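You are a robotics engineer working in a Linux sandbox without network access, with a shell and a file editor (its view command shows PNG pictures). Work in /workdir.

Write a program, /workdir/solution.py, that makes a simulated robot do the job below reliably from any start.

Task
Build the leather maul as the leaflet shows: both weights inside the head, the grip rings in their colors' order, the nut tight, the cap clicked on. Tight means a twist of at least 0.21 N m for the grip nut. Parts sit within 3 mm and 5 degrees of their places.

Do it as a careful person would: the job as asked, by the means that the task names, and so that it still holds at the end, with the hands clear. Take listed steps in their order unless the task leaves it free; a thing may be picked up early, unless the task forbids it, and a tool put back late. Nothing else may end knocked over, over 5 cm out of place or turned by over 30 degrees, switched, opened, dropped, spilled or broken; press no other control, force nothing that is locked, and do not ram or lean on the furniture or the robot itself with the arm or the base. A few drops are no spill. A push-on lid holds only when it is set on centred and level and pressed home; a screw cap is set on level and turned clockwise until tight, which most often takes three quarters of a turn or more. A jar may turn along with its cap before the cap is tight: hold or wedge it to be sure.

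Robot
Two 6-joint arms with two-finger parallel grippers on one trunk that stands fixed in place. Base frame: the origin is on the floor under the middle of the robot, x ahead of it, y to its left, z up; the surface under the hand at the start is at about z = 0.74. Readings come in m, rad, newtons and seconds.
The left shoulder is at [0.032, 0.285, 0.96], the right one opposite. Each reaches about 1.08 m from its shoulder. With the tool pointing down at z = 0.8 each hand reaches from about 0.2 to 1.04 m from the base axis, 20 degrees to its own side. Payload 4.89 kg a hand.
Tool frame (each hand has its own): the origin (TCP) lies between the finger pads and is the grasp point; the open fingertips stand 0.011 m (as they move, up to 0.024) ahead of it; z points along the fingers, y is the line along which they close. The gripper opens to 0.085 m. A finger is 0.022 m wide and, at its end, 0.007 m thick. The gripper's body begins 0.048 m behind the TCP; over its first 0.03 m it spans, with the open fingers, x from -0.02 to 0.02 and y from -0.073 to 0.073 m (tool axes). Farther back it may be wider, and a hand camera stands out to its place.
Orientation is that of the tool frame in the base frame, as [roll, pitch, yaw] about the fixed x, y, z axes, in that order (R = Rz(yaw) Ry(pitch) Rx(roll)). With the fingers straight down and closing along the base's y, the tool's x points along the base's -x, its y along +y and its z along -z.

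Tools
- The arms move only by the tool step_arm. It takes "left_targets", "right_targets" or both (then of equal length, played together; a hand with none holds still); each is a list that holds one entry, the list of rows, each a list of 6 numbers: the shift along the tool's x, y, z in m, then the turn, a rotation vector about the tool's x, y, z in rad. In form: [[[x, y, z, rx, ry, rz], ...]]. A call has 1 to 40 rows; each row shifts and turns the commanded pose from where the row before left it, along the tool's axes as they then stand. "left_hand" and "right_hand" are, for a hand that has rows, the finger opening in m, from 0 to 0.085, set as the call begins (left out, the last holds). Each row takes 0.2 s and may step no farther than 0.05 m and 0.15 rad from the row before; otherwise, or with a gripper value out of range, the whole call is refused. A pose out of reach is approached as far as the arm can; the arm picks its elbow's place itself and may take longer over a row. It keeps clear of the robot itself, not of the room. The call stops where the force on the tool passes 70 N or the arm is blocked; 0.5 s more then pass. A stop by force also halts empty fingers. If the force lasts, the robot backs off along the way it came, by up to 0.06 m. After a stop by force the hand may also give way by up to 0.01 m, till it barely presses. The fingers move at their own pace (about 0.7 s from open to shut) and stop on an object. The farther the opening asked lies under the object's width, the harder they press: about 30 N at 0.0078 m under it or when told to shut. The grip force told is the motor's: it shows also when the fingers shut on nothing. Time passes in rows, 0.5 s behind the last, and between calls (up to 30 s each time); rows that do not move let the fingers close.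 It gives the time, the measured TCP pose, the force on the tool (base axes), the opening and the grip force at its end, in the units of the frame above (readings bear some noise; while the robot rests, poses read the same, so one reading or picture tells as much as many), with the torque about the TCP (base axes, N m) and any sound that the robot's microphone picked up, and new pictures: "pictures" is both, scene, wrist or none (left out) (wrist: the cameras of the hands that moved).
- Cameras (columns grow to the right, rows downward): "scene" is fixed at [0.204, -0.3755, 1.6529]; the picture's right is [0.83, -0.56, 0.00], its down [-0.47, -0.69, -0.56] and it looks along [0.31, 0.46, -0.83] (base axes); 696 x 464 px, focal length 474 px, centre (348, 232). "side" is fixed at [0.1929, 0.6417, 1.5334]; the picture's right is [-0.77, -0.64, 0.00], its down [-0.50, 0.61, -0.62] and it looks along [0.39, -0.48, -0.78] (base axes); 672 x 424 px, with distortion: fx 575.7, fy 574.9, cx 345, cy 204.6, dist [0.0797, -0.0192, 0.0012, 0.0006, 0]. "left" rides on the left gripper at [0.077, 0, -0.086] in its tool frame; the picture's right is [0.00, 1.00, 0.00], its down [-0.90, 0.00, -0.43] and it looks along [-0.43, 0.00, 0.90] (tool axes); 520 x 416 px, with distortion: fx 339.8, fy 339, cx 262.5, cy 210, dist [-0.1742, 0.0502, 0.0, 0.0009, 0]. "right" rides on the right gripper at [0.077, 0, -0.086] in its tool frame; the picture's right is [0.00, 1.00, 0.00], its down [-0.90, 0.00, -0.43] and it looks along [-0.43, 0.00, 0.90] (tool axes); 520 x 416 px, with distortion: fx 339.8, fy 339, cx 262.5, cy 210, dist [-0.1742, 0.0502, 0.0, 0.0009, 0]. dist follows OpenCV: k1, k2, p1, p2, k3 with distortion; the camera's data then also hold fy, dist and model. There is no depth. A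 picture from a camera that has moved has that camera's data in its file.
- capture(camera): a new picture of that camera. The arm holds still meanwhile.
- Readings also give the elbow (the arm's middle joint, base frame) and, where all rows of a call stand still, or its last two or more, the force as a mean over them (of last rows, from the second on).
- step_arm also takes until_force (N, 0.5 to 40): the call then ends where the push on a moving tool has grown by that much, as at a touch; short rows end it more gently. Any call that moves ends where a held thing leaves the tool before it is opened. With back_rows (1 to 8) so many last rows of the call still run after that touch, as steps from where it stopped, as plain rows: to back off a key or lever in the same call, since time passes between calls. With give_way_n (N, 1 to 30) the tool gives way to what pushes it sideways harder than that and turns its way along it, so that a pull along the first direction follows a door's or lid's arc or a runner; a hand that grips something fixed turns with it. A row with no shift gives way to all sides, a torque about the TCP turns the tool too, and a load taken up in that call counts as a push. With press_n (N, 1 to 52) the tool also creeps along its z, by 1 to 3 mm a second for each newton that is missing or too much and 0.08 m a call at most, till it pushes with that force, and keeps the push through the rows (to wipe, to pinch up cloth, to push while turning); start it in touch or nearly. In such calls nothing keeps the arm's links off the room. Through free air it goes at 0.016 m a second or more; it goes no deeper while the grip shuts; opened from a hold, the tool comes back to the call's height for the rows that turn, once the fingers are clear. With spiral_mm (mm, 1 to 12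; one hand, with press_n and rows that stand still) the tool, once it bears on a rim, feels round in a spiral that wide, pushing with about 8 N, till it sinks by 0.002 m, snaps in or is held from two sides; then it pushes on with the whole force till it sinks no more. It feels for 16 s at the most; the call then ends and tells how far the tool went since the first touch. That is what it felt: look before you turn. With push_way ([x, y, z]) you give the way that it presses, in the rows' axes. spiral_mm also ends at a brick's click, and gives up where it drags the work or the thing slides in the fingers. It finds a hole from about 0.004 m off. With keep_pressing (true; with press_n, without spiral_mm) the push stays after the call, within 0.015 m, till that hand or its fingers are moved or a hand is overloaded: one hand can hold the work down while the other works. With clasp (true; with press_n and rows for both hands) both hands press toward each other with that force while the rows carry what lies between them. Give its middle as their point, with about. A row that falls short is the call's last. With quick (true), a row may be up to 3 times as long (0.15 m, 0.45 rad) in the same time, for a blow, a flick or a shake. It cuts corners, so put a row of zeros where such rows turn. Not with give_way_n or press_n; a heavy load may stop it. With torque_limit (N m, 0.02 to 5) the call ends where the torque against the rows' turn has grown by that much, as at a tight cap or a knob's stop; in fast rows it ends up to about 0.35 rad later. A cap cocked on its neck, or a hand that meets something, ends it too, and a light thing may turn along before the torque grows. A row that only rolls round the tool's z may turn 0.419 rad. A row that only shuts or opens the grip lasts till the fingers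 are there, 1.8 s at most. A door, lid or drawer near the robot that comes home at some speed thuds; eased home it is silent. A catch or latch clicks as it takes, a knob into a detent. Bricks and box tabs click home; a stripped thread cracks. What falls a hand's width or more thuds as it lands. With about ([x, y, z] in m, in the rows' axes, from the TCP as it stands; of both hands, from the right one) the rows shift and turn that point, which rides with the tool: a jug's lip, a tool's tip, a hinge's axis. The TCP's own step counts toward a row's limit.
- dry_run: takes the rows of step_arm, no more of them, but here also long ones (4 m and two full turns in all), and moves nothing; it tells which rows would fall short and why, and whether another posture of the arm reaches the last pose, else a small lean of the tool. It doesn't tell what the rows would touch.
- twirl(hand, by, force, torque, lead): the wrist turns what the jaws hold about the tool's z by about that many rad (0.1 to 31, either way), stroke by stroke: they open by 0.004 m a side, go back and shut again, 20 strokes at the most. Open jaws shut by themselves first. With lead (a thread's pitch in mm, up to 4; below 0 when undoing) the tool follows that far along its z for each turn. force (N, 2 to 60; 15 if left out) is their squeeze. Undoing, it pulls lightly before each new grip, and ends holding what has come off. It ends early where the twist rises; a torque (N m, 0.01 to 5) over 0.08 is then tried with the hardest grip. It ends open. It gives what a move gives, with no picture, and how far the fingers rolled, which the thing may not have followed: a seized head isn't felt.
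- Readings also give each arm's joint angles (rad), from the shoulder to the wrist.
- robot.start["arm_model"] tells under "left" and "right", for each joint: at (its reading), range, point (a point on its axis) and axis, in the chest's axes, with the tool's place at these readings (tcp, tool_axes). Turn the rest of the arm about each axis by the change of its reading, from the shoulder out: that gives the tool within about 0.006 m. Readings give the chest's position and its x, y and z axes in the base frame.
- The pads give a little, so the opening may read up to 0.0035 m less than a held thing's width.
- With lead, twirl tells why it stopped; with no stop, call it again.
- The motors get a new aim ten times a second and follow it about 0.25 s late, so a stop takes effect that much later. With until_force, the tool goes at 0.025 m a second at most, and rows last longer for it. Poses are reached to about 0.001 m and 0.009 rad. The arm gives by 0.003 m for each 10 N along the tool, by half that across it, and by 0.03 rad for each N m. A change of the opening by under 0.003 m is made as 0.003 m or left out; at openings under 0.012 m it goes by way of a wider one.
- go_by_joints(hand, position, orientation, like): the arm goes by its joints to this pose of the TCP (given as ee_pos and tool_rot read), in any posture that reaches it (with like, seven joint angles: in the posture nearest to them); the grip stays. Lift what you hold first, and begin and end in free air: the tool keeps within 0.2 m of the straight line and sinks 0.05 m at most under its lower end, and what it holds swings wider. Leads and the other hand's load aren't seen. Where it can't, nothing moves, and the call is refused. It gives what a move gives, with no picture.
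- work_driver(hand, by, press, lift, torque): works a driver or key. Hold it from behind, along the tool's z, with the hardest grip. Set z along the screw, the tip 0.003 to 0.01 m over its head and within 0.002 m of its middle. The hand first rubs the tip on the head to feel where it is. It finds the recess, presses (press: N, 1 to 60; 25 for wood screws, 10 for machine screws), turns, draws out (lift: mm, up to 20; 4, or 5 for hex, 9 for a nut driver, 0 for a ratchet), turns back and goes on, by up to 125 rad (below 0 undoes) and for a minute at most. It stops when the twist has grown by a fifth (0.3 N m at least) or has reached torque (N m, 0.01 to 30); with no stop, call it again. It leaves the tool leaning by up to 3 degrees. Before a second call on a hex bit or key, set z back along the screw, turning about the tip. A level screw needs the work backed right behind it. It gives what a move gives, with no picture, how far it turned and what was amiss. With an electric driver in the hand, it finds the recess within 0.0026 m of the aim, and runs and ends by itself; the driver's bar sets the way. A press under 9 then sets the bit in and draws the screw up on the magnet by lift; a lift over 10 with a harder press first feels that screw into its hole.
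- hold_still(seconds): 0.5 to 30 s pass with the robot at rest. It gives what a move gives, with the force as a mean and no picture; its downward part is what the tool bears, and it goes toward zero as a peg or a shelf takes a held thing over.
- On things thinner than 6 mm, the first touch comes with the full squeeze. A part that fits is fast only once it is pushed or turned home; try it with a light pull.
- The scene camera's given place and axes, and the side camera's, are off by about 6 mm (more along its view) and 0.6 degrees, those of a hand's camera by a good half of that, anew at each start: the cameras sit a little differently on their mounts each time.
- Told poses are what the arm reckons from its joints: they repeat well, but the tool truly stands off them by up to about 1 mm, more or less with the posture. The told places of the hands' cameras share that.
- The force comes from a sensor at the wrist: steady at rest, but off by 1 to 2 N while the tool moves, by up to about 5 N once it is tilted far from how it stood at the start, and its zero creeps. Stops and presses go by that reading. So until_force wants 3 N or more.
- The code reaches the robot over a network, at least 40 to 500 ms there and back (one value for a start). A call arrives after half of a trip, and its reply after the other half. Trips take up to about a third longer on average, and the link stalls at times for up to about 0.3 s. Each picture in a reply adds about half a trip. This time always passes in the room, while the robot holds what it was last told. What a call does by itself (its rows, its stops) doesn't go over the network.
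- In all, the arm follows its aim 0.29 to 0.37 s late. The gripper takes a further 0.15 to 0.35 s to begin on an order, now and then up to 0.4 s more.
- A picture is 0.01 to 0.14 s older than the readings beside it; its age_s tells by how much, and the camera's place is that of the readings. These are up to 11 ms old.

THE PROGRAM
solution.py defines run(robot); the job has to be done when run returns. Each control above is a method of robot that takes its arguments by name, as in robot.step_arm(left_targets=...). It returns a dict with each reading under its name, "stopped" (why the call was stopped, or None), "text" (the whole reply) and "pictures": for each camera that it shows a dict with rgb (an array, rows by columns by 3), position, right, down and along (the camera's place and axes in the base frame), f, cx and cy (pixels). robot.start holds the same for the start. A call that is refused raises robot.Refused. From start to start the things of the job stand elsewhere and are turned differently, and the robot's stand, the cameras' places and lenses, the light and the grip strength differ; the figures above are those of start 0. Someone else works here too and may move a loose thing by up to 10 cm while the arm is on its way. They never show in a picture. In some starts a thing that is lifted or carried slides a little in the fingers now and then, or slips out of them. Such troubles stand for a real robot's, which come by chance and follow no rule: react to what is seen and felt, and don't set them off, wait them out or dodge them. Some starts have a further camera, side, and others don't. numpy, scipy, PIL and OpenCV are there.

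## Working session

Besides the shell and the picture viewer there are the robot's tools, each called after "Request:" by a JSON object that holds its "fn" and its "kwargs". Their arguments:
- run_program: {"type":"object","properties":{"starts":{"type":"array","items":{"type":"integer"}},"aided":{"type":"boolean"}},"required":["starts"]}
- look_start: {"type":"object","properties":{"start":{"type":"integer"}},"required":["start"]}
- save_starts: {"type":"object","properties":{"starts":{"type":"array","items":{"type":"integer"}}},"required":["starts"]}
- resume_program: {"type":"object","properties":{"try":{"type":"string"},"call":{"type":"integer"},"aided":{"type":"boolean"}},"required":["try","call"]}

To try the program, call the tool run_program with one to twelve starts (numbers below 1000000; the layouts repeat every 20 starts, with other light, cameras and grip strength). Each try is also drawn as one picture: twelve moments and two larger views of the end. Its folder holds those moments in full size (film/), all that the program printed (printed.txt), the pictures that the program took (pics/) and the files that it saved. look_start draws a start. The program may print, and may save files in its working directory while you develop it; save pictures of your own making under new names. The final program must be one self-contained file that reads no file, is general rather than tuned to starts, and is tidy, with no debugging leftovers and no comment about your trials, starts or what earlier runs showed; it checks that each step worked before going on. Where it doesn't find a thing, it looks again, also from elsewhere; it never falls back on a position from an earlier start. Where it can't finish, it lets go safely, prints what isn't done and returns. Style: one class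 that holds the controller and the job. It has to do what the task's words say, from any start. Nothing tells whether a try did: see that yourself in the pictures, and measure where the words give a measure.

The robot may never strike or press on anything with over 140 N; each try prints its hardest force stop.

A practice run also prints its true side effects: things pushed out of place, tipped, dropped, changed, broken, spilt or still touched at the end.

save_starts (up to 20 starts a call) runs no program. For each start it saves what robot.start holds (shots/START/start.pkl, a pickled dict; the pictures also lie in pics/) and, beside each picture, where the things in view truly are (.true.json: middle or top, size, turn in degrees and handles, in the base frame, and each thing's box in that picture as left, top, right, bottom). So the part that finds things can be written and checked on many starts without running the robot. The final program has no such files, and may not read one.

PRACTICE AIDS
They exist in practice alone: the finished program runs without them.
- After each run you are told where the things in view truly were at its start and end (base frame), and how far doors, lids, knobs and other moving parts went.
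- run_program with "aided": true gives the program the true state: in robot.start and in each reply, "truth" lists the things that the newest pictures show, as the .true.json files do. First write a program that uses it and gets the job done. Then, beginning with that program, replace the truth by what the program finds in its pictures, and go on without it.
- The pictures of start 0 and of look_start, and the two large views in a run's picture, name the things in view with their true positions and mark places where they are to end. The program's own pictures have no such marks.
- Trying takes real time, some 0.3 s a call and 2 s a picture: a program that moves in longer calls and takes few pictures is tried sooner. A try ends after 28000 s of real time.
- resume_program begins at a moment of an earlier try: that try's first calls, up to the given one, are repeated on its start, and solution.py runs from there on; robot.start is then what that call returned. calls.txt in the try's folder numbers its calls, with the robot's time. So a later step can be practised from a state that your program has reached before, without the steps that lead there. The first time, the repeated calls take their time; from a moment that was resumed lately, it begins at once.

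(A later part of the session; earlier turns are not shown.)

```bash
cd /workdir; cat dev/p5_plan.py; cat dev/wrap.py dev/off.py
```

```text
    # -------------------------------------------------------------- planning

    @staticmethod
    def width(kind):
        """How wide a kind is where the fingers take it."""
        return 2 * (ROD_RADIUS if kind == "core" else RADIUS[kind])

    def facing(self, part, axes):
        """A part with its top toward a hand, if it has no way up of its own."""
        if part.kind in ONE_WAY_UP or part.axis @ axes[:, 2] < 0:
            return part
        return self.part(part.kind, part.base + HEIGHT[part.kind] * part.axis, -part.axis)

    def grasp(self, part, yaw, lean):
        """The pose that takes a part by its side, the pads just clear of its underside and of the ground."""
        if abs(part.axis[2]) < 0.99:
            yaw += (np.arctan2(part.axis[1], part.axis[0]) - yaw + np.pi / 2) % np.pi - np.pi / 2
        pose = np.r_[0.0, 0.0, 0.0, yaw, lean]
        axes, width = self.axes(pose), self.width(part.kind)
        part = self.facing(part, axes)
        height = np.abs(part.axis @ axes) @ [0.011, 0.0, 0.008] + GRIP_HEIGHT.get(part.kind, 0.002)
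        pose[:3] = part.base + height * part.axis - (self.reach(width) - 0.008) * axes[:, 2]
        return self.shifted(pose, max(0.0, 0.0015 - self.pad_height(pose, width + PLAY)) * UP)

    def as_held(self, part, place, axes):
        """How a part lies in a tool that has shut on it."""
        held = self.in_tool(self.facing(part, axes), place, axes)
        held.base[1] = held.axis[1] = 0.0
        held.axis /= np.linalg.norm(held.axis)
        return held

    def grasps(self, hand, part, leans):
        """The poses with room to take a part, the handiest first."""
        obstacles, opening, found = self.obstacles(part), self.width(part.kind) + PLAY, []
        yaws = YAWS
        if abs(part.axis[2]) < 0.99:
            yaws = np.arctan2(part.axis[1], part.axis[0]) + np.pi * np.arange(-2, 3)
        own = self.part_points(part)
        for rank, lean in enumerate(np.radians(leans)):
            for yaw in yaws[np.abs(yaws) < 3.8]:
                pose = self.grasp(part, yaw, lean)
                around = np.vstack([obstacles, own[np.linalg.norm(own[:, :3] - pose[:3], axis=1) > 0.06]])
                room = self.gap(hand, pose, opening, around)
                if room >= MIN_GAP:
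                    turning = abs(yaw - 0.5 * self.pose(hand)[3])
                    found.append((0.45 * rank + 0.1 * turning - 60 * min(room, 0.016), pose))
        return [pose for _, pose in sorted(found, key=lambda option: option[0])]

    def plan_pick(self, part, leans, placing):
        """A hand, and its way to a grasp after which placing finds a way on; None if there is none."""
        between = part.base if self.core is None else (2 * part.base + self.core.base) / 3
        for hand in self.hands_for(between):
            self.park(self.other(hand))
            obstacles, hopeless = self.obstacles(part), Counter()
            for pose in self.grasps(hand, part, leans):
                held = self.as_held(part, pose[:3], self.axes(pose))
                slant = round(self.upright_lean(held), 1)
                if hopeless[slant] < 2:
                    found = self.route(hand, pose, self.width(part.kind) + PLAY, obstacles)
                    if found and placing(hand, held, obstacles, (pose, found[1])):
                        return hand, found[0]
                    hopeless[slant] += bool(found)
        return None

    @staticmethod
    def upright_lean(held):
        """The hand's lean at which a held part stands upright."""
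        return np.arctan2(held.axis[0], -held.axis[2])

    def holding(self, held, base, yaw):
        """The pose that holds a part upright with its base at a place."""
        pose = np.r_[0.0, 0.0, 0.0, yaw, self.upright_lean(held)]
        return self.shifted(pose, base - self.axes(pose) @ held.base)

    def look_pose(self, hand, held, yaw):
        """The pose over the rod's tip, just so far aside that the camera sees the maul past the held part."""
        pose = self.holding(held, np.zeros(3), 0.0)
        x, _, z = pose[:3] + self.axes(pose) @ self.eye[hand]
        slope = min((-RADIUS[held.kind] - x) / (z - height) for height in (0.0, HEIGHT[held.kind]))
        aside = max(0.0, 0.012 - x - slope * (z + 0.03), 0.025 - x - slope * (z + 0.03 + HEIGHT["core"]))
        return self.holding(held, self.on_rod(HEIGHT["core"] + 0.03) + aside * np.r_[np.cos(yaw), np.sin(yaw), 0], yaw)

    def plan_thread(self, hand, held, obstacles, start):
        """The way to the look pose and the height at which to let a part go on the rod; None if there is none."""
        seat, opening, options = self.seat(self.built), self.width(held.kind) + PLAY, []
        for yaw in YAWS:
            for height in np.arange(seat, min(seat + MAX_SLIDE + 0.001, max(0.18, seat + 0.001)), 0.008):
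                room = self.gap(hand, self.holding(held, self.on_rod(height), yaw), opening, obstacles)
                if room > 0.0025:
                    turning = abs(yaw - 0.7 * start[0][3])
                    options.append((round(height - seat, 2) * 100 + turning, yaw, height))
                    break
        for _, yaw, height in sorted(options):
            look = self.look_pose(hand, held, yaw)
            found = self.route(hand, look, opening, obstacles, self.part_points(held), start)
            down = [self.holding(held, self.on_rod(z), yaw) for z in (HEIGHT["core"] + 0.03, height)]
            if found and self.way_gap(hand, down, opening, obstacles, start=(look, found[1]))[0] > 0.002:
                return found[0], height
        return None

    def plan_set_down(self, hand, held, obstacles, start):
        """The way to a pose that sets a held part on a free spot, upright or else on its side; or None."""
        way, lean = self.plan_stand_up(hand, held, obstacles, start), self.upright_lean(held)
        if way or held.kind == "core" or abs(lean) < np.pi / 4:
            return way
        return self.plan_spot(hand, held, obstacles, start, lean - np.sign(lean) * np.pi / 2)

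    def plan_stand_up(self, hand, held, obstacles, start):
        """The way to a pose that stands a held part upright on a free spot, or None."""
        lean = self.upright_lean(held)
        return self.plan_spot(hand, held, obstacles, start, lean) if abs(lean) < np.radians(100) else None

    def plan_spot(self, hand, held, obstacles, start, lean):
        """The way to a pose, at this lean, that rests a held part on a free spot; or None."""
        opening, load = self.width(held.kind) + PLAY, self.part_points(held)
        away_from = self.in_base(held, start[0][:3], self.axes(start[0])).base
        for spot in self.free_spots(RADIUS[held.kind], away_from)[:6]:
            for yaw in sorted(YAWS[::2], key=lambda angle: abs(angle - 0.7 * start[0][3])):
                pose = np.r_[0.0, 0.0, 0.0, yaw, lean]
                axes = self.axes(pose)
                pose[:3] = spot - np.r_[(axes @ self.middle(held))[:2], np.min(load[:, :3] @ axes[2])]
                room = self.gap(hand, pose, opening, obstacles, load=load)
                if room > MIN_GAP and self.pad_height(pose, opening) > -0.003:
                    found = self.route(hand, pose, opening, obstacles, load, start)
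                    if found:
                        return found[0]
        return None

    def nut_grasp(self):
        """The pose that takes the nut on the rod, the fingertips well clear of the pommel disc."""
        return self.grasp(self.part("nut", self.on_rod(self.nut_height + 0.0025)), 0.0, 0.0)

    def plan_hold(self):
        """The hand that turns the nut and the other one's way to the maul's foot; None if there is none."""
        obstacles, foot, pose = self.obstacles(), self.part("collar", self.core.base), self.nut_grasp()
        for hand in HANDS:
            self.park(hand)
        for turner in self.hands_for(self.core.base):
            holder = self.other(turner)
            joints = self.way_gap(turner, [self.at_height(pose, self.safe_height()), pose], 0.04, obstacles)[1]
            if joints is None:
                continue
            sweep = np.vstack([self.arm_balls(turner, pose, joints), np.r_[pose[:3] + 0.1 * UP, 0.11]])
            for yaw in sorted(YAWS, key=lambda angle: abs(angle - SIDE[holder] * np.radians(110))):
                hold = self.grasp(foot, yaw, np.radians(58))
                hold[:3] += (self.reach(self.width("collar")) - self.reach(2 * RADIUS["core"])) * self.axes(hold)[:, 2]
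                back = self.shifted(hold, 0.07 * np.r_[np.cos(yaw), np.sin(yaw), 0.3])
                found = self.route(holder, back, HOLD_OPENING, obstacles)
                if found and self.way_gap(holder, [hold], HOLD_OPENING, np.vstack([obstacles, sweep]),
                                          start=(back, found[1]))[0] > 0.004:
                    return turner, [*found[0], hold]
        return None


# ---- development wrapper
import pickle, time, traceback, os
np.set_printoptions(precision=4, suppress=True, linewidth=200)
def _kind(name):
    return {'maul core':'core','maul weight':'weight','maul head':'head','brass collar':'collar','pommel disc':'pommel','grip nut':'nut','end cap':'cap'}.get(name,name.replace(' grip',''))
CORES={0: [0.495, -0.071], 1: [0.511, 0.051], 2: [0.63, -0.118], 3: [0.605, 0.075], 4: [0.632, -0.011], 5: [0.596, -0.092], 6: [0.583, 0.134], 7: [0.44, -0.143], 8: [0.514, 0.086], 9: [0.591, -0.048], 10: [0.489, 0.178], 11: [0.578, -0.165], 12: [0.711, 0.061], 13: [0.621, 0.032], 14: [0.56, 0.024], 15: [0.604, 0.175], 16: [0.577, -0.091], 17: [0.533, -0.003], 18: [0.536, -0.052], 19: [0.639, -0.052]}
class Dev(MaulBuilder):
    def __init__(m, robot):
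        m.f=open('log.txt','w'); m.calls=0; m.truth=None; m.events=[]
        super().__init__(robot)
    def log(m,*a): print(f"[{m.calls} {m.state.get('time',0):.0f}s]",*a,file=m.f,flush=True)
    def event(m,t): m.events.append(f'{m.calls}:{t}'); m.log('!!',t)
    def extra(m):
        return ' | '.join(l for l in m.state['text'].split('\n') if not l.startswith(('left_','right_','chest','time','left joints','right joints','stops so')) and l)[:200]
    def command(m,hand,rows,opening=None,**o):
        r=super().command(hand,rows,opening,**o); m.calls+=1; s=m.state
        if 'pictures' in o: m.truth=s.get('truth')
        else: m.log('   ',hand[0],len(rows),o or '',m.pose(hand),'F',s[hand+'_force'],'tq',s[hand+'_wrist_torque'][2],'op',s[hand+'_opening'],s[hand+'_finger_force'],m.extra())
        if 'heard' in s['text'] and 'press_n' not in o: m.event(m.extra())
        return r
    def look(m,hand):
        v=super().look(hand); v.call=m.calls
        pickle.dump(dict(hand=hand,state={k:x for k,x in m.state.items() if k!='pictures'},cam={k:x for k,x in m.state['pictures'][hand].items() if k!='rgb'},**m.snapshot()),open(f'v{m.calls:03d}.pkl','wb'))
        return v
    def snapshot(m): return {k:getattr(m,k) for k in('eye','mount','board','core','parts','held','built','tight','nut_height','board_tint')}
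    def err(m,p):
        c=p.base+p.axis*HEIGHT[p.kind]/2
        T=[t for t in m.truth or [] if _kind(t['name'])==p.kind]
        if not T: return ''
        t=min(T,key=lambda t:np.linalg.norm(t['centre']-c))
        return f"err {(1000*(c-t['centre'])).round(1)} tilt {np.degrees(np.arccos(min(1,p.axis[2]))):.1f}/{t['tilt']}"
    def take_stock(m,views,wanted):
        t=time.process_time(); old=m.bodies(); r=super().take_stock(views,wanted)
        for p in [*m.parts,*m.maul()[:1]]:
            if not any(p is q for q in old): p.rating=m.rating(views,p,m.bodies(p)) or 0
        m.log('stock',len(views),'views',round(time.process_time()-t),'s missing',r,[f'{p.kind} {p.base.round(3)} {p.axis.round(2)} {p.rating:.2f}' for p in m.bodies() if hasattr(p,'rating') and not any(p is q for q in old) and (len(wanted)<5 or p.rating<0.6 or p.axis[2]<0.99)]); return r
    def feel_board(m): super().feel_board(); m.log('board top',m.board.top,m.board.centre,m.board.half); m.events.append(f'top {m.board.top:.4f}')
    def review(m,view,target=None):
        old=list(m.parts); r=super().review(view,target)
        gone=[p.kind for p in old if not any(p is q for q in m.parts)]
        if gone: m.event(f'gone {gone}')
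        if target is not None: m.log('review',target.kind,m.rating([view],target,m.bodies(target)),m.err(target))
        return r
    def fit_held(m,view,held):
        h,s=super().fit_held(view,held); m.log('held',f'{s:.2f}','slid',(1000*(h.base-held.base)).round(1),m.err(m.in_base(h,*view.tool))); return h,s
    def fit_maul(m,view,others=(),more=0):
        b=m.core.base; r=super().fit_maul(view,others,more); m.log('maul',r,f'{m.score(view,m.maul(more),[*m.parts,*others]):.2f}','moved',(1000*(m.core.base-b)).round(1),m.err(m.core))
        if not r: m.event('no maul')
        return r
    def lower(m,hand,yaw,height,aside=0.0):
        r=super().lower(hand,yaw,height,aside); m.log('lower met',r and round(1000*(r-height),1),'aim',round(height,4))
        if r and r>height+0.004: m.event(f'jam {ORDER[m.built]} at {r:.3f}')
        return r
    def rod_in_sight(m,hand):
        r=super().rod_in_sight(hand)
        if not r: m.event('rod not in sight')
        return r
    def height_on_rod(m,view,kind,low,high):
        h,s=super().height_on_rod(view,kind,low,high); m.log('seat',kind,f'{s:.2f}',round(1000*(h-m.seat(m.built)),1),round(h,4),m.err(m.part(kind,m.on_rod(h)))); return h,s
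    def pull_tight(m,hand):
        c=m.calls; r=super().pull_tight(hand); m.event(f'pull {r:.2f}/{m.calls-c}'); return r
    def search(m): m.event(f'search {m.missing()}'); return super().search()
    def set_down(m,hand): m.event('set down '+m.held[hand].kind); return super().set_down(hand)
    def let_go(m):
        import sys; m.event('TROUBLE '+str(sys.exc_info()[1])); return super().let_go()
    def add_next(m):
        pickle.dump({**m.snapshot(),'start':{k:x for k,x in m.robot.start.items() if k in('arm_model','chest axes','chest position')}},open(f'c{m.calls:03d}.pkl','wb')); return super().add_next()
    def tighten(m):
        pickle.dump({**m.snapshot(),'start':{k:x for k,x in m.robot.start.items() if k in('arm_model','chest axes','chest position')}},open(f'c{m.calls:03d}.pkl','wb')); m.log('===== tighten'); return super().tighten()
    def survey(m):
        super().survey(); m.layout=min(CORES,key=lambda n:np.linalg.norm(CORES[n]-m.core.base[:2])) if m.core is not None and m.core.axis[2]>0.9 else 7
        m.todo=list(TESTS.get(m.layout,[]))
    todo=[]
    def due(m,what):
        if (what,m.built) in m.todo: m.todo.remove((what,m.built)); m.event(f'TEST {what} {ORDER[m.built]}'); return True
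    def misplace(m): m.core.base=m.core.base+[0.05,-0.06,0]
    def lose(m,hand): m.set_opening(hand,m.opening(hand)+0.012); m.set_opening(hand,0.0); m.check_hold(hand)
    def aim(m,hand):
        if m.due('before'): m.misplace()
        r=super().aim(hand)
        if m.due('after'): m.misplace()
        if m.due('drop'): m.lose(hand)
        if m.due('tip'):
            m.feel(hand,[m.holding(m.held[hand],m.on_rod(HEIGHT['core']+z),r[0][3]) for z in (0.03,0.005,-0.006)]); m.lose(hand)
        return r
    def pick(m,part,hand,way):
        m.log('===== pick',part.kind,hand,np.degrees(way[-1][3:]).round(),part.base,part.axis); super().pick(part,hand,way)
        if m.due('carry'): m.rise(hand); m.go(hand,[m.shifted(m.pose(hand),0.4*np.r_[(m.core.base-part.base)[:2],0])]); m.lose(hand)
    def plan_hold(m):
        if m.due('hold'): m.misplace()
        return super().plan_hold()
    def turn_over(m,k,times):
        m.event(f'TURN {k} {times}'); p=next(p for p in m.parts if p.kind==k)
        rev=lambda h: m.part(h.kind,h.base+HEIGHT[h.kind]*h.axis,-h.axis)
        for i in range(times):
            place=m.plan_stand_up if i else m.plan_set_down
            plan=m.plan_pick(p,(20,0,35,-20,-35,45,-45,55) if i else (45,55,35),lambda hand,held,o,s: place(hand,rev(held),o,s))
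            if not plan: m.event('no test plan'); return
            m.pick(p,*plan); m.held[plan[0]]=rev(m.held[plan[0]]); m.set_down(plan[0])
            p=m.parts[-1]=rev(m.parts[-1])
        return p
    def take_step(m):
        again=False
        for w,k in list(m.todo):
            if w in('lay','flip'):
                m.todo.remove((w,k)); p=m.turn_over(k,1+(w=='flip')); again|=w=='lay'
                if w=='flip' and p: m.forget(p); m.lost_near=p.base
        if again:
            views=m.look_round(m.board_outlooks()); m.map_out(views)
            m.event('odd '+str([f'{p.kind}{p.axis.round(1)}{p.rating:.2f}' for p in m.parts if p.axis[2]<0.99])+str(m.missing()))
        if m.built>=STOP.get(getattr(m,'layout',None),99): raise KeyboardInterrupt
        return super().take_step()
class Proxy:
    def __init__(s,r): s.r=r; s.start=r.start; s.Refused=r.Refused; s.step_arm=r.step_arm; s.hold_still=r.hold_still
    def twirl(s,**k):
        try: st=s.m.state=s.r.twirl(**k)
        except s.Refused as e: s.m.event('twirl refused '+str(e)); s.m.calls+=1; raise
        s.m.calls+=1; s.m.log('twirl',k,s.m.pose(k['hand']),st[k['hand']+'_wrist_torque'],s.m.extra()); return st
def run(robot):
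    p=Proxy(robot)
    if RESUME:
        d=pickle.load(open(RESUME,'rb')); p.start={**robot.start,**d.pop('start'),'pictures':{h:{'position':np.zeros(3)} for h in HANDS}}
    m=p.m=Dev(p)
    if RESUME:
        m.__dict__.update(d); m.survey=lambda:None; m.calibrate=lambda h:None; m.calls=int(RESUME[-7:-4])
    try: m.build()
    except KeyboardInterrupt: pass
    except Exception:
        m.log(traceback.format_exc()); print('CRASH',traceback.format_exc()[-300:])
    print('built',m.built,'tight',m.tight,'t',round(m.state['time']),'cpu',round(time.process_time()),'; '.join(m.events)[:900])
"""offline harness: saved pictures -> views"""
import json,glob,os,sys,types,numpy as np,cv2
from scipy.spatial.transform import Rotation as Rot
np.set_printoptions(precision=2,suppress=True,linewidth=170)
def module(parts=None):
    fs=parts or sorted(glob.glob('/workdir/dev/p[0-9]_*.py'))
    src=''.join(open(f).read() for f in fs)
    open('/workdir/tmp/built.py','w').write(src)
    M=types.ModuleType('built'); exec(compile(src,'/workdir/tmp/built.py','exec'),M.__dict__); return M
S=module()
def kind(name):
    return {'maul core':'core','maul weight':'weight','maul head':'head','brass collar':'collar','pommel disc':'pommel','grip nut':'nut','end cap':'cap'}.get(name,name.replace(' grip',''))
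def builder():
    m=S.MaulBuilder.__new__(S.MaulBuilder); m.mount={}; m.board_tint={}; m.sightings=[]; m.state={}; m.eye={h:np.array([0.077,0,-0.086]) for h in S.HANDS}; m.tight=False; m.nut_height=S.THREAD_TOP; m.built=0; m.parts=[]; m.core=None; m.stack=[]
    m.board=types.SimpleNamespace(top=0.752); return m
CAM=np.array([[0,1,0],[-np.cos(np.radians(25.4)),0,-np.sin(np.radians(25.4))],[-np.sin(np.radians(25.4)),0,np.cos(np.radians(25.4))]]).T
def shots(run):
    if os.path.exists(run+'/shots.json'):
        sh=json.load(open(run+'/shots.json'))
        for i,x in enumerate(sh): x['file']=f'{run}/shot{i:03d}.png'; x['i']=i
        return sh
    out=[]
    n=int(run.split('start')[-1])%20; th={}
    for f in glob.glob(f'/workdir/shots/{n}/pics/*.true.json'):
        for t in json.load(open(f))['things']: th[(t['name'],tuple(t['centre']))]=t
    for i,f in enumerate(sorted(glob.glob(run+'/pics/*.png'))):
        if '/000_' in f: continue
        c=json.load(open(f[:-4]+'.json')); A=np.array([c['right'],c['down'],c['along']]).T@CAM.T
        out.append(dict(tag='survey',hand=f[:-4].split('_')[-1],cam=c,file=f,i=i,opening=0.085,rot=list(Rot.from_matrix(A).as_euler('xyz')),truth=list(th.values()),n=0))
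    return out
def view(m,x):
    A=Rot.from_euler('xyz',x['rot']).as_matrix(); h=x['hand']
    m.state[h+'_tool_rot']=x['rot']; m.state[h+'_ee_pos']=np.array(x['cam']['position'])-A@[0.077,0,-0.086]
    m.state[h+'_opening']=x['opening']
    m.state['pictures']={h:{**x['cam'],'rgb':cv2.imread(x['file'])[...,::-1]}}; v=m.view_of(h); v.shot=x; v.tool=m.tool(h); return v
def truth(m,x):
    out=[]
    for t in x['truth']:
        k=kind(t['name'])
        if k in S.HEIGHT:
            p=m.part(k,np.array(t['centre'])-[0,0,S.HEIGHT[k]/2]); p.tilt=t['tilt']
            if abs(p.base[2]-0.752)<0.0012: p.base[2]=0.752
            out.append(p)
    return out
def draw(m,v,groups,scale=3,crop=None,others=(),gamma=0.7):
    im=(255*(np.clip(cv2.imread(v.shot['file']) if hasattr(v,'shot') else v.image[...,::-1],0,255)/255.)**gamma).astype(np.uint8)
    im=cv2.resize(im,None,fx=scale,fy=scale,interpolation=cv2.INTER_CUBIC)
    im[cv2.resize(v.free,None,fx=scale,fy=scale,interpolation=0)==0,0]=140
    for g in groups:
        o=m.outline(v,g,others)
        for p,w in zip(o.pixels,o.weights):
            cv2.circle(im,tuple(int(a) for a in np.round((p+0.5)*scale-0.5)),0 if scale<4 else 1,(0,255,0) if w>0.9 else (255,255,0),-1)
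    if crop: im=im[crop[1]*scale:crop[3]*scale,crop[0]*scale:crop[2]*scale]
    return im
def true_view(m,run,x):
    import pickle
    global MOUNTS
    if 'MOUNTS' not in globals(): MOUNTS=pickle.load(open('/workdir/tmp/mounts.pkl','rb'))
    m.mount={h:MOUNTS[run][h][0] for h in S.HANDS}
    v=view(m,x); b=MOUNTS[run][x['hand']][1]; v.place=v.place+b; v.tool=(v.tool[0]+b,v.tool[1]); return v
def R(n,k='010'): return f'/workdir/runs/{k}_start{n}'
def twists(shift=(),turn=()):
    return [np.r_[s,0,0,0] for s in shift]+[np.r_[0,0,0,t] for t in turn]
def load(run,call):
    """builder and view as they were at a look of a dev run"""
    import pickle
    d=pickle.load(open(f'{run}/v{call:03d}.pkl','rb')); m=builder(); h=d.pop('hand'); cam=d.pop('cam'); m.__dict__.update(d); m.lost_near=None
    m.robot=types.SimpleNamespace(start=pickle.load(open(sorted(glob.glob(run+'/c*.pkl'))[0],'rb'))['start']) if glob.glob(run+'/c*.pkl') else None
    f=[x for x in sorted(glob.glob(run+'/pics/*.png')) if '/000_' not in x][calls(run).index(call)-len(calls(run))]
    m.state['pictures']={h:{**cam,'rgb':cv2.imread(f)[...,::-1]}}; v=m.view_of(h); v.shot={'file':f}
    return m,v
def calls(run): return [int(f[-7:-4]) for f in sorted(glob.glob(run+'/v*.pkl'))]
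def run_dir(k,n): return f'/workdir/runs/{k:03d}_start{n}'
```

```bash
cd /workdir; ls runs | tail -40; for r in runs/019_*; do echo $r $(grep -c twirl $r/calls.txt) $(grep -ci refus $r/calls.txt) $(wc -l < $r/calls.txt); done; grep -n twirl runs/019_start200/calls.txt; grep -n twirl runs/026_start46/calls.txt; uptime
```

```text
016_start61
016_start63
016_start66
016_start67
016_start70
016_start76
016_start77
016_start78
016_start79
017_start80
017_start81
017_start83
017_start93
019_start200
019_start201
019_start202
019_start203
019_start204
019_start205
019_start206
019_start207
019_start212
019_start213
021_start205
022_start205
023_start205
024_start49
025_start205
026_start120
026_start123
026_start128
026_start129
026_start130
026_start131
026_start136
026_start205
026_start32
026_start41
026_start46
026_start93
runs/019_start200 4 0 329
runs/019_start201 4 0 300
runs/019_start202 4 0 319
runs/019_start203 4 0 304
runs/019_start204 4 0 330
runs/019_start205 7 0 340
runs/019_start206 4 0 327
runs/019_start207 4 0 336
runs/019_start212 4 0 329
runs/019_start213 4 0 301
286:286 827.1 s twirl
292:292 887.3 s twirl
298:298 948.3 s twirl
304:304 971.1 s twirl
473:473 1481.8 s twirl
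 16:02:05 up 13:41,  0 users,  load average: 0.01, 0.03, 0.05
```

```bash
cd /workdir; for r in runs/026_*; do echo "== $r"; grep -E 'twirl|pull|seat nut' $r/log.txt | cut -c1-220; done | head -150
```

```text
== runs/026_start120
[297 937s] seat nut 0.77 -0.8 0.2027 err [0.2 0.2 0. ] tilt 0.0/0
[308 974s] seat nut 0.76 -11.2 0.2023 err [ 1.   0.  -0.4] tilt 0.0/0
[309 978s] !! twirl refused the controller broke the call off; the robot may have moved
[314 1036s] seat nut 0.74 -13.6 0.1999 err [1.  0.1 0.2] tilt 0.0/0
[316 1092s] twirl {'hand': 'right', 'by': 12.566370614359172, 'force': 15, 'torque': 0.3, 'lead': 1.25} [ 0.4982 -0.0731  0.979   0.0076  0.    ] [-0.22, 0.13, 0.0] fingers rolled: 12.566 | strokes: 6
[320 1097s] seat nut 0.71 -16.4 0.1971 err [ 1.   0.2 -0.6] tilt 0.0/0
[346 1142s] !! pull 0.04/25
[350 1150s] seat nut 0.72 -16.8 0.1967 err [1.1 0.  0. ] tilt 0.0/0
[351 1154s] !! twirl refused the controller broke the call off; the robot may have moved
[356 1206s] seat nut 0.74 -19.2 0.1943 err [ 1.3 -0.  -0.4] tilt 0.0/0
[372 1235s] !! pull 0.33/15
[376 1242s] seat nut 0.73 -19.2 0.1943 err [ 1.   0.3 -0.4] tilt 0.0/0
== runs/026_start123
[317 1006s] seat nut 0.79 -0.4 0.2031 err [ 0.4  0.6 -0.2] tilt 0.0/0
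[329 1048s] seat nut 0.77 -10.8 0.2027 err [ 0.6 -0.4 -0.6] tilt 0.0/0
[330 1052s] !! twirl refused the controller broke the call off; the robot may have moved
[335 1104s] seat nut 0.74 -13.2 0.2003 err [ 0.1  0.7 -0. ] tilt 0.0/0
[336 1108s] !! twirl refused the controller broke the call off; the robot may have moved
[341 1155s] seat nut 0.73 -15.2 0.1983 err [ 0.2 -0.  -0. ] tilt 0.0/0
[342 1158s] !! twirl refused the controller broke the call off; the robot may have moved
[347 1217s] seat nut 0.73 -18.4 0.1951 err [ 0.4 -0.3 -1.2] tilt 0.0/0
[373 1260s] !! pull 0.03/25
[377 1268s] seat nut 0.73 -18.4 0.1951 err [ 0.1 -0.1 -0.2] tilt 0.0/0
[379 1288s] twirl {'hand': 'left', 'by': 12.566370614359172, 'force': 15, 'torque': 0.3, 'lead': 1.25} [ 0.6074  0.0784  0.975  -1.1276 -0.002 ] [-0.12, -0.05, 0.02] fingers rolled: 1.798 | strokes: 3 | stopped: the twis
[383 1295s] seat nut 0.74 -18.8 0.1947 err [ 0.5 -0.1 -0.6] tilt 0.0/0
[388 1306s] !! pull 0.37/4
[392 1311s] seat nut 0.73 -18.8 0.1947 err [ 0.5 -0.1 -0.6] tilt 0.0/0
== runs/026_start128
[272 823s] seat nut 0.79 0.0 0.2035 err [-0.1  0.4  0. ] tilt 0.0/0
[283 860s] seat nut 0.77 -10.4 0.2031 err [-0.1  0.1 -0.4] tilt 0.0/0
[284 864s] !! twirl refused the controller broke the call off; the robot may have moved
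[289 918s] seat nut 0.73 -12.8 0.2007 err [-0.3  0.1  0.2] tilt 0.0/0
[290 922s] !! twirl refused the controller broke the call off; the robot may have moved
[295 982s] seat nut 0.72 -15.2 0.1983 err [-0.3 -0.2 -0.2] tilt 0.0/0
[296 986s] !! twirl refused the controller broke the call off; the robot may have moved
[301 1035s] seat nut 0.71 -17.6 0.1959 err [ 0.8 -0.1 -0.6] tilt 0.0/0
[327 1082s] !! pull 0.03/25
[331 1090s] seat nut 0.73 -18.0 0.1955 err [ 0.9 -0.1 -1. ] tilt 0.0/0
[333 1123s] twirl {'hand': 'right', 'by': 12.566370614359172, 'force': 15, 'torque': 0.3, 'lead': 1.25} [ 0.5155  0.0863  0.9754 -0.8886 -0.003 ] [0.05, -0.12, -0.02] fingers rolled: 4.049 | strokes: 4 | stopped: the twi
[337 1130s] seat nut 0.73 -18.8 0.1947 err [-0.3 -0.1 -0.8] tilt 0.0/0
[340 1137s] !! pull 0.31/2
[344 1143s] seat nut 0.74 -18.8 0.1947 err [ 0.7 -0.2 -0.8] tilt 0.0/0
== runs/026_start129
[283 760s] seat nut 0.74 -0.4 0.2031 err [ 0.1 -0.  -0.3] tilt 0.0/0
[294 794s] seat nut 0.75 -10.8 0.2027 err [ 0.2  0.2 -0.7] tilt 0.0/0
[295 797s] !! twirl refused the controller broke the call off; the robot may have moved
[300 838s] seat nut 0.72 -12.4 0.2011 err [ 0.3 -0.1 -0.3] tilt 0.0/0
[301 841s] !! twirl refused the controller broke the call off; the robot may have moved
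[306 879s] seat nut 0.71 -14.0 0.1995 err [ 0.1 -0.1  0.1] tilt 0.0/0
[307 882s] !! twirl refused the controller broke the call off; the robot may have moved
[312 932s] seat nut 0.69 -16.8 0.1967 err [ 0.3 -0.1 -0.7] tilt 0.0/0
[338 968s] !! pull 0.02/25
[342 974s] seat nut 0.69 -17.2 0.1963 err [ 0.5  0.1 -1.1] tilt 0.0/0
[343 978s] !! twirl refused the controller broke the call off; the robot may have moved
[348 1035s] seat nut 0.71 -18.8 0.1947 err [ 0.3 -0.2 -0.7] tilt 0.0/0
[374 1071s] !! pull 0.23/25
[378 1077s] seat nut 0.70 -18.8 0.1947 err [ 0.1  0.1 -0.7] tilt 0.0/0
[379 1081s] !! twirl refused the controller broke the call off; the robot may have moved
[384 1140s] seat nut 0.72 -18.8 0.1947 err [ 0.  -0.2 -0.7] tilt 0.0/0
[410 1176s] !! pull 0.24/25
[414 1182s] seat nut 0.71 -18.8 0.1947 err [-0.1 -0.  -0.7] tilt 0.0/0
== runs/026_start130
[316 951s] seat nut 0.17 -4.0 0.1995 err [0.  0.5 3.4] tilt 0.0/180
[318 954s] seat nut 0.53 -12.2 0.1913 err [ 0.   0.7 -4.8] tilt 0.0/180
[354 1072s] seat nut 0.52 -12.2 0.1913 err [ 0.2  0.7 -4.8] tilt 0.0/180
[421 1272s] seat nut 0.53 -12.2 0.1913 err [-0.2  0.9 -4.8] tilt 0.0/180
[453 1375s] seat nut 0.52 -12.2 0.1913 err [ 0.   0.9 -4.8] tilt 0.0/180
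== runs/026_start131
[303 900s] seat nut 0.76 -0.4 0.2031 err [-0.3 -0.3 -0.2] tilt 0.0/0
[314 935s] seat nut 0.68 -10.4 0.2031 err [-0.4  0.8 -0.2] tilt 0.0/0
[315 938s] !! twirl refused the controller broke the call off; the robot may have moved
[320 988s] seat nut 0.67 -12.4 0.2011 err [-0.   0.9 -0.2] tilt 0.0/0
[321 992s] !! twirl refused the controller broke the call off; the robot may have moved
[326 1039s] seat nut 0.67 -14.0 0.1995 err [-0.1  1.1  0.2] tilt 0.0/0
[327 1042s] !! twirl refused the controller broke the call off; the robot may have moved
[332 1094s] seat nut 0.66 -16.8 0.1967 err [-0.1  1.  -0.6] tilt 0.0/0
[358 1135s] !! pull 0.04/25
[362 1143s] seat nut 0.67 -17.2 0.1963 err [-0.2 -0.1  0. ] tilt 0.0/0
[364 1176s] twirl {'hand': 'right', 'by': 12.566370614359172, 'force': 15, 'torque': 0.3, 'lead': 1.25} [ 0.5783 -0.1637  0.976  -1.9526  0.003 ] [0.12, -0.03, 0.0] fingers rolled: 4.957 | strokes: 4 | stopped: the twist
[368 1184s] seat nut 0.67 -18.4 0.1951 err [-0.4  0.9 -0.2] tilt 0.0/0
[376 1198s] !! pull 0.36/7
[380 1204s] seat nut 0.68 -18.4 0.1951 err [-0.5  0.8 -0.2] tilt 0.0/0
== runs/026_start136
[328 960s] seat nut 0.78 -0.4 0.2031 err [ 0.   0.1 -0. ] tilt 0.0/0
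[339 994s] seat nut 0.77 -10.4 0.2031 err [ 0.2 -0.  -0. ] tilt 0.0/0
[340 997s] !! twirl refused the controller broke the call off; the robot may have moved
[345 1042s] seat nut 0.72 -12.4 0.2011 err [ 0.2 -0.1 -0. ] tilt 0.0/0
[346 1046s] !! twirl refused the controller broke the call off; the robot may have moved
[351 1099s] seat nut 0.70 -15.2 0.1983 err [0.1 0.2 0.2] tilt 0.0/0
[352 1103s] !! twirl refused the controller broke the call off; the robot may have moved
[357 1154s] seat nut 0.72 -18.0 0.1955 err [ 0.3 -0.2 -0.6] tilt 0.0/0
[383 1194s] !! pull 0.05/25
[387 1202s] seat nut 0.69 -18.0 0.1955 err [ 0.  -0.1 -0.6] tilt 0.0/0
[389 1233s] twirl {'hand': 'left', 'by': 12.566370614359172, 'force': 15, 'torque': 0.3, 'lead': 1.25} [ 0.579  -0.0898  0.9754 -0.2596  0.    ] [-0.09, -0.02, 0.0] fingers rolled: 3.142 | strokes: 4 | stopped: the twist
[393 1238s] seat nut 0.70 -18.4 0.1951 err [ 0. -0. -0.] tilt 0.0/0
[401 1252s] !! pull 0.31/7
[405 1258s] seat nut 0.72 -18.4 0.1951 err [ 0.3 -0.2 -0. ] tilt 0.0/0
== runs/026_start205
[263 714s] seat nut 0.75 0.0 0.2035 err [-0.1 -0.4  0. ] tilt 0.0/0
[275 751s] seat nut 0.74 -10.4 0.2031 err [-0.5  0.2 -0.4] tilt 0.0/0
[276 754s] !! twirl refused the controller broke the call off; the robot may have moved
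[281 805s] seat nut 0.73 -12.4 0.2011 err [-0.6  0.5  0.6] tilt 0.0/0
[282 808s] !! twirl refused the controller broke the call off; the robot may have moved
[287 859s] seat nut 0.70 -14.8 0.1987 err [-0.3  0.6  0.2] tilt 0.0/0
[288 863s] !! twirl refused the controller broke the call off; the robot may have moved
[293 920s] seat nut 0.72 -17.6 0.1959 err [-0.6  0.5 -0.6] tilt 0.0/0
[319 956s] !! pull 0.08/25
[323 963s] seat nut 0.70 -17.6 0.1959 err [-0.3  0.6  0.4] tilt 0.0/0
[325 1028s] twirl {'hand': 'right', 'by': 12.566370614359172, 'force': 15, 'torque': 0.3, 'lead': 1.25} [ 0.5963 -0.0914  0.9757 -0.0066  0.005 ] [0.0, -0.21, 0.0] fingers rolled: 12.566 | strokes: 7
[329 1032s] seat nut 0.71 -18.0 0.1955 err [-0.3  0.7  0. ] tilt 0.0/0
[355 1068s] !! pull 0.20/25
[359 1075s] seat nut 0.71 -18.0 0.1955 err [-0.4  0.6  0. ] tilt 0.0/0
[360 1078s] !! twirl refused the controller broke the call off; the robot may have moved
[365 1150s] seat nut 0.71 -18.0 0.1955 err [-0.5 -0.4  0. ] tilt 0.0/0
[391 1187s] !! pull 0.25/25
[395 1194s] seat nut 0.71 -18.0 0.1955 err [-0.4 -0.6  0. ] tilt 0.0/0
[397 1258s] twirl {'hand': 'right', 'by': 12.566370614359172, 'force': 15, 'torque': 0.3, 'lead': 1.25} [ 0.595  -0.0923  0.9742 -2.2566  0.002 ] [0.06, -0.15, -0.02] fingers rolled: 11.694 | strokes: 7
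[401 1265s] seat nut 0.72 -18.0 0.1955 err [-0.3  0.5  0. ] tilt 0.0/0
[427 1301s] !! pull 0.23/25
[431 1308s] seat nut 0.70 -18.0 0.1955 err [-0.4  0.4  0. ] tilt 0.0/0
== runs/026_start32
[290 884s] seat nut 0.75 0.0 0.2035 err [0.1 0.3 0.5] tilt 0.0/0
[301 920s] seat nut 0.72 -10.8 0.2027 err [-0.4 -0.5 -0.3] tilt 0.0/0
[302 924s] !! twirl refused the controller broke the call off; the robot may have moved
[307 970s] seat nut 0.71 -12.4 0.2011 err [-0.5 -0.4  0.1] tilt 0.0/0
[308 973s] !! twirl refused the controller broke the call off; the robot may have moved
[313 1020s] seat nut 0.70 -14.4 0.1991 err [-0.4 -0.6  0.1] tilt 0.0/0
[314 1024s] !! twirl refused the controller broke the call off; the robot may have moved
[319 1074s] seat nut 0.69 -17.2 0.1963 err [-0.1 -0.8  0.3] tilt 0.0/0
[345 1114s] !! pull 0.04/25
[349 1123s] seat nut 0.71 -17.6 0.1959 err [-0.4 -1.1 -0.1] tilt 0.0/0
[350 1126s] !! twirl refused the controller broke the call off; the robot may have moved
[355 1194s] seat nut 0.74 -18.4 0.1951 err [-0.6 -0.7  0.1] tilt 0.0/0
[381 1235s] !! pull 0.20/25
[385 1242s] seat nut 0.71 -18.4 0.1951 err [-0.1 -0.8  0.1] tilt 0.0/0
[387 1304s] twirl {'hand': 'left', 'by': 12.566370614359172, 'force': 15, 'torque': 0.3, 'lead': 1.25} [0.7139 0.0597 0.9742 0.0266 0.005 ] [-0.08, 0.18, -0.04] fingers rolled: 12.566 | strokes: 6
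[391 1308s] seat nut 0.71 -18.4 0.1951 err [-0.6 -0.9  0.1] tilt 0.0/0
[417 1350s] !! pull 0.23/25
[421 1358s] seat nut 0.73 -18.8 0.1947 err [ 0.1 -0.7 -0.3] tilt 0.0/0
[423 1430s] twirl {'hand': 'left', 'by': 12.566370614359172, 'force': 15, 'torque': 0.3, 'lead': 1.25} [ 0.7147  0.0592  0.9742  0.0006 -0.003 ] [-0.04, -0.02, -0.06] fingers rolled: 12.566 | strokes: 8
[427 1435s] seat nut 0.72 -18.8 0.1947 err [-0.3 -0.8 -0.3] tilt 0.0/0
[453 1474s] !! pull 0.24/25
[457 1482s] seat nut 0.71 -18.8 0.1947 err [-0.5 -0.8 -0.3] tilt 0.0/0
== runs/026_start41
[274 755s] seat nut 0.78 0.0 0.2035 err [0.8 0.2 0.1] tilt 0.0/0
[286 792s] seat nut 0.75 -10.4 0.2031 err [ 1.1 -0.1 -0.3] tilt 0.0/0
[287 796s] !! twirl refused the controller broke the call off; the robot may have moved
[292 850s] seat nut 0.74 -12.8 0.2007 err [1.3 0.1 0.3] tilt 0.0/0
[293 853s] !! twirl refused the controller broke the call off; the robot may have moved
```

```bash
cd /workdir; awk -F'[][ ]' '$2>=20 && $2<=300' runs/026_start46/log.txt | grep -E '=====|!!|stock|review' | cut -c1-260 | head -120
```

```text
[24 88s] stock 8 views 7 s missing [] ['core [0.584 0.135 0.752] [0. 0. 1.] 0.52']
[24 88s] !! TURN red ring 1
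[25 99s] ===== pick red ring right [30. 45.] [ 0.7099 -0.35    0.7522] [0. 0. 1.]
[28 111s] review red ring 0.8310630506872949 err [ 0.9  1.4 -0.1] tilt 0.0/0
[30 116s] review red ring 0.815281997102833 err [ 0.6  1.  -0.1] tilt 0.0/0
[32 119s] !! set down red ring
[38 141s] !! TURN black ring 1
[38 141s] ===== pick black ring right [30. 45.] [ 0.655  -0.3122  0.7522] [0. 0. 1.]
[41 156s] review black ring 0.8453034056942004 err [ 1.   0.7 -0.1] tilt 0.0/0
[43 161s] review black ring 0.7249202592672541 err [ 1.   1.  -0.1] tilt 0.0/0
[45 164s] !! set down black ring
[69 224s] stock 8 views 42 s missing [] ['black ring [ 0.6   -0.323  0.769] [ 0.97  0.24 -0.  ] 0.74', 'red ring [0.714 0.29  0.769] [ 0.25  0.97 -0.  ] 0.65', 'core [0.584 0.135 0.752] [0. 0. 1.] 0.48']
[69 224s] !! odd ['black ring[ 1.   0.2 -0. ]0.74', 'red ring[ 0.3  1.  -0. ]0.65'][]
[70 257s] ===== pick weight left [15. 53.] [0.5609 0.2169 0.7522] [0. 0. 1.]
[73 270s] review weight 0.5760667059909947 err [0.7 0.8 0.2] tilt 0.0/0
[75 274s] review weight 0.5966846003821319 err [0.7 0.9 0.2] tilt 0.0/0
[86 302s] ===== pick weight left [-30.  53.] [0.5388 0.271  0.7522] [0. 0. 1.]
[89 315s] review weight 0.586485205912685 err [0.4 0.  0.2] tilt 0.0/0
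[91 320s] review weight 0.6619822806686877 err [ 0.6 -0.1  0.2] tilt 0.0/0
[102 348s] ===== pick head left [15. 53.] [0.5627 0.365  0.7522] [0. 0. 1.]
[105 360s] review head 0.7702226681519526 err [0.8 0.7 0.2] tilt 0.0/0
[107 365s] review head 0.7205391430141483 err [0.6 0.5 0.2] tilt 0.0/0
[118 393s] ===== pick collar left [90. 53.] [0.7841 0.199  0.7522] [0. 0. 1.]
[121 405s] review collar 0.7365799932630575 err [0.1 1.1 0.2] tilt 0.0/0
[123 409s] review collar 0.6976899172940733 err [0.9 1.2 0.2] tilt 0.0/0
[134 436s] ===== pick black ring right [-90.  53.] [ 0.746  -0.1573  0.7522] [0. 0. 1.]
[137 452s] review black ring 0.8124176911652601 err [ 0.4 -0.1 -0.1] tilt 0.0/0
[139 457s] review black ring 0.7405997535315008 err [ 0.7  0.4 -0.1] tilt 0.0/0
[142 462s] !! heard: thud | stopped in row 6 (right hand): the held thing left the tool; the commanded pose is now the measured one
[143 464s] !! TROUBLE the black ring slipped out of the fingers
[144 465s] !! search ['black ring']
[148 473s] stock 2 views 0 s missing [] ['black ring [ 0.743 -0.157  0.752] [0. 0. 1.] 0.80']
[148 473s] ===== pick black ring right [90. 53.] [ 0.7432 -0.1574  0.7522] [0. 0. 1.]
[151 489s] review black ring 0.8295903970076564 err [ 0.1  0.4 -0.1] tilt 0.0/0
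[153 494s] review black ring 0.7655774400639763 err [ 0.1  0.7 -0.1] tilt 0.0/0
[163 520s] ===== pick brown ring right [30. 53.] [ 0.5682 -0.2136  0.7522] [0. 0. 1.]
[166 536s] review brown ring 0.800121756848189 err [ 0.3  0.8 -0.1] tilt 0.0/0
[168 540s] review brown ring 0.771878327445313 err [ 0.3  0.5 -0.1] tilt 0.0/0
[178 566s] ===== pick cream ring right [-15.   0.] [ 0.7082 -0.2359  0.7522] [0. 0. 1.]
[181 579s] review cream ring 0.8131650609287843 err [ 0.6  1.  -0.1] tilt 0.0/0
[183 584s] review cream ring 0.7807768787332926 err [ 0.5  0.9 -0.1] tilt 0.0/0
[194 604s] ===== pick red ring right [-15.   0.] [ 0.5483 -0.1108  0.7522] [0. 0. 1.]
[197 617s] review red ring 0.8243109722191626 err [ 0.8  0.8 -0.1] tilt 0.0/0
[199 622s] review red ring 0.7895231643159951 err [ 0.4  0.5 -0.1] tilt 0.0/0
[211 646s] ===== pick red ring left [75. 35.] [0.7139 0.2903 0.769 ] [ 0.2506  0.9681 -0.0023]
[214 660s] review red ring 0.7309923043000306 err [0.4 0.6 1. ] tilt 89.7/90
[216 664s] review red ring 0.6764578729049898 err [0.1 0.3 0.8] tilt 90.7/90
[218 668s] !! set down red ring
[225 692s] ===== pick red ring right [75. 35.] [ 0.7255 -0.1401  0.7691] [0.2582 0.9661 0.    ]
[228 708s] review red ring 0.7437226267338233 err [0.1 0.3 1. ] tilt 90.1/90
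[230 713s] review red ring 0.7516678599119841 err [-0.1  0.   1. ] tilt 90.1/90
[232 716s] !! set down red ring
[238 736s] ===== pick red ring right [45. 35.] [ 0.7018 -0.1897  0.7691] [0.7076 0.7066 0.    ]
[241 749s] review red ring 0.7591077234864283 err [0.7 0.2 1. ] tilt 89.9/90
[243 754s] review red ring 0.7345033672544784 err [0.6 0.4 1. ] tilt 89.7/90
[245 757s] !! set down red ring
[251 777s] ===== pick red ring right [75. 35.] [ 0.7258 -0.1386  0.7691] [0.2608 0.9654 0.    ]
[254 789s] review red ring 0.754790475080572 err [0.6 0.7 1. ] tilt 90.0/90
[256 794s] review red ring 0.767415183373562 err [0.4 0.5 1.1] tilt 89.6/90
[258 798s] !! set down red ring
[264 817s] ===== pick red ring right [45. 35.] [ 0.702  -0.1877  0.7691] [0.7043 0.7099 0.    ]
[267 829s] review red ring 0.7526506256461296 err [0.3 1.  1.1] tilt 89.6/90
[269 834s] review red ring 0.7698746458379384 err [0. 1. 1.] tilt 89.2/90
[271 838s] !! set down red ring
[277 858s] ===== pick red ring right [75. 35.] [ 0.7226 -0.1411  0.7691] [0.2551 0.9669 0.    ]
[280 871s] review red ring 0.7516568728518205 err [0.4 0.5 1. ] tilt 90.0/90
[282 876s] review red ring 0.7714221478436998 err [0.5 0.4 1. ] tilt 89.7/90
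[284 880s] !! set down red ring
[291 907s] ===== pick red ring left [0. 0.] [0.6157 0.3459 0.7522] [0. 0. 1.]
[294 920s] review red ring 0.8268679611744805 err [ 0.9 -0.7 -0.1] tilt 0.0/180
[296 925s] review red ring 0.7554428226375813 err [ 0.7 -0.7 -0.1] tilt 0.0/180
```

```bash
cd /workdir; awk -F'[][ ]' '$2>=400 && $2<=500' runs/026_start129/log.txt | grep -E '=====|!!|stock|review' | cut -c1-260 | head -60; cat tmp/lie.py; cat dev/fake.py
```

```text
[410 1176s] !! pull 0.24/25
[420 1199s] ===== pick cap left [  0. -35.] [0.7327 0.3037 0.7681] [ 0.  0. -1.]
[423 1240s] review cap 0.7445796362984067 err [-0.5  0.3  0.1] tilt 180.0/180
[425 1245s] review cap 0.6008818210598307 err [0.3 0.1 0.1] tilt 180.0/180
[427 1248s] !! set down cap
[434 1281s] ===== pick cap left [45. 20.] [0.6946 0.1347 0.7631] [-0.7061 -0.7081  0.    ]
[437 1300s] review cap 0.7934772819240592 err [-0.1 -0.4  0. ] tilt 90.0/90
[439 1304s] review cap 0.5243487637559928 err [ 0.2 -0.1 -0.3] tilt 90.3/90
[441 1308s] !! set down cap
[447 1326s] ===== pick cap left [-135.   35.] [0.655  0.1572 0.7631] [-0.7067 -0.7075  0.    ]
[450 1343s] review cap 0.8090379395147338 err [-0.6 -0.5  0.1] tilt 89.8/90
[452 1347s] review cap 0.7976804742642508 err [-0.3 -0.5  0.1] tilt 89.5/90
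[454 1350s] !! set down cap
[455 1355s] !! heard: thud | stopped in row 21 (left hand): the held thing left the tool; the commanded pose is now the measured one
[456 1357s] !! TROUBLE the cap slipped out of the fingers
[456 1357s] !! search ['cap']
[460 1364s] stock 2 views 6 s missing [] ['cap [0.539 0.312 0.752] [0. 0. 1.] 0.85']
[460 1364s] ===== pick cap left [30.  0.] [0.5393 0.3119 0.7521] [0. 0. 1.]
[463 1382s] review cap 0.7665513473245129 err [0.2 0.1 0.1] tilt 0.0/0
[465 1387s] review cap 0.6503595925413369 err [-0.   0.2  0.1] tilt 0.0/0
import sys; sys.path.insert(0,'/workdir/dev')
from fake import *
class C(B):
    def shuffle(m):
        m.built=S.ORDER.index(K); m.tight=K=='cap'
        for k in S.ORDER[:m.built]: m.forget(next(p for p in m.parts if p.kind==k))
        p=next(p for p in m.parts if p.kind==K); a=m.rng.uniform(0,6.28); m.forget(p)
        ax=-S.UP if FLIP else np.r_[np.cos(a),np.sin(a),0]
        m.parts.insert(0,m.settled(K,m.middle(p),ax)); m.stop=m.built+1
        for q in [q for q in m.parts[1:] if q.kind==K]: m.forget(q)
    def take_step(m):
        if m.built>=m.stop: raise S.Trouble('stop') if False else KeyboardInterrupt
        return super().take_step()
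    def build(m):
        try: super().build()
        except KeyboardInterrupt: pass
for K in sys.argv[1].split(','):
    for FLIP,n in ((0,6),(0,1),(0,19),(1,6)):
        if FLIP and K not in S.ONE_WAY_UP: continue
        print(K,FLIP,end=' '); go(n,C,seed=3)
"""kinematic stand-in for the robot and the vision, to check planning without the simulator"""
import pickle,json,glob,sys,time,numpy as np,types
sys.path.insert(0,'/workdir/dev')
from off import S,kind
from scipy.spatial.transform import Rotation as Rot
class Fake:
    class Refused(Exception): pass
    def __init__(s,n):
        s.start=pickle.load(open(f'/workdir/shots/{n}/start.pkl','rb')); th={}
        for f in glob.glob(f'/workdir/shots/{n}/pics/*.true.json'):
            for t in json.load(open(f))['things']: th[(t['name'],tuple(t['centre']))]=t
        s.truth=list(th.values()); s.st=dict(s.start); s.m=None; s.notes=[]
    def step_arm(s,**k):
        st=s.st=dict(s.st); st['text']='heard: snap'
        for h in('left','right'):
            if h+'_targets' not in k: continue
            p=np.array(st[h+'_ee_pos']);R=Rot.from_euler('xyz',st[h+'_tool_rot']).as_matrix(); q=np.array(st[h+'_joint angles'])
            rows=k[h+'_targets'][0]; assert 0<len(rows)<=40
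            for r in rows:
                assert np.linalg.norm(r[:3])<=0.05 and np.linalg.norm(r[3:])<=0.15,r
                p=p+R@r[:3];R=R@Rot.from_rotvec(r[3:]).as_matrix()
                q2=s.m.solve(h,np.r_[p,np.arctan2(-R[0,1],R[1,1]),np.arctan2(R[2,0],-R[2,2])],q)
                if q2 is None: s.notes.append(f'unreachable {h} {p.round(2)}') if not s.notes or 'unreach' not in s.notes[-1] else 0
                else: q=q2
            st[h+'_ee_pos']=list(p);st[h+'_tool_rot']=list(Rot.from_matrix(R).as_euler('xyz'));st[h+'_joint angles']=list(q)
            if h+'_hand' in k: st[h+'_opening']=k[h+'_hand'] or s.m.expect
            st['time']+=0.2*len(rows)+0.8
        return st
    def twirl(s,**k): return {**s.st,'text':'rose to the torque','fingers rolled':40}
class B(S.MaulBuilder):
    def survey(m):
        st=m.robot.start; m.find_board([m.view_of(h) for h in S.HANDS])
        m.board.half=np.array([0.1625,0.4175]); m.look_round(m.board_outlooks())
        for t in m.robot.truth:
            k=kind(t['name'])
            if k not in S.HEIGHT: continue
            c=np.array(t['centre']); ax=S.UP
            if t['tilt']>60: a=m.rng.uniform(0,6.28) if k!='core' else m.rng.choice([1.57,-1.57])+m.rng.uniform(-.4,.4); ax=np.r_[np.cos(a),np.sin(a),0]
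            elif t['tilt']>10: ax=np.array([-np.sin(.63),0,np.cos(.63)]); c[0]=m.board.centre[0]-m.board.half[0]-0.007
            if k=='core' and ax[2]<.5: c=c-0.107*ax
            m.enter(m.settled(k,c,ax))
        for k in m.missing():
            m.robot.notes.append('added '+k); m.enter(m.settled(k,m.free_spots(0.03)[0],S.UP))
        m.shuffle()
    def shuffle(m): pass
    def look(m,h): return types.SimpleNamespace(tool=m.tool(h),hand=h)
    def review(m,v,t=None): return True
    def calibrate(m,h): pass
    def polish(m,v,p,*a,**k): m.expect=m.width(p.kind); return p
    def fit_held(m,v,h): return h,1
    def fit_maul(m,*a,**k): return True
    def rod_in_sight(m,h): return True
    def score(m,*a): return 1
    def height_on_rod(m,v,k,lo,hi): return lo,1
    def search(m): raise S.Trouble('search '+str(m.needed()))
    def tighten(m): m.expect=0.056; return super().tighten()
    def pick(m,p,h,w): m.robot.notes.append(f"{p.kind[:3]}{h[0].upper()}{np.degrees(w[-1][4]):.0f}"); return super().pick(p,h,w)
    def set_down(m,h): m.robot.notes.append('DOWN'); return super().set_down(h)
    def let_go(m): m.robot.notes.append('LETGO '+str(sys.exc_info()[1])); return super().let_go()
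    def plan_thread(m,h,held,o,st):
        r=super().plan_thread(h,held,o,st)
        if r and h in m.held and held.kind in S.HEAVY and r[1]-m.seat(m.built)>0.001: m.robot.notes.append(f'fall{1000*(r[1]-m.seat(m.built)):.0f}')
        return r
def go(n,cls=B,seed=0):
    r=Fake(n); m=cls(r); r.m=m; m.rng=np.random.default_rng(seed+n); t=time.time(); m.build()
    print(n,m.built,f"sim {r.st['time']:.0f} cpu {time.time()-t:.0f}",' '.join(r.notes),flush=True)
if __name__=='__main__':
    for n in map(int,sys.argv[1:]): go(n)
```

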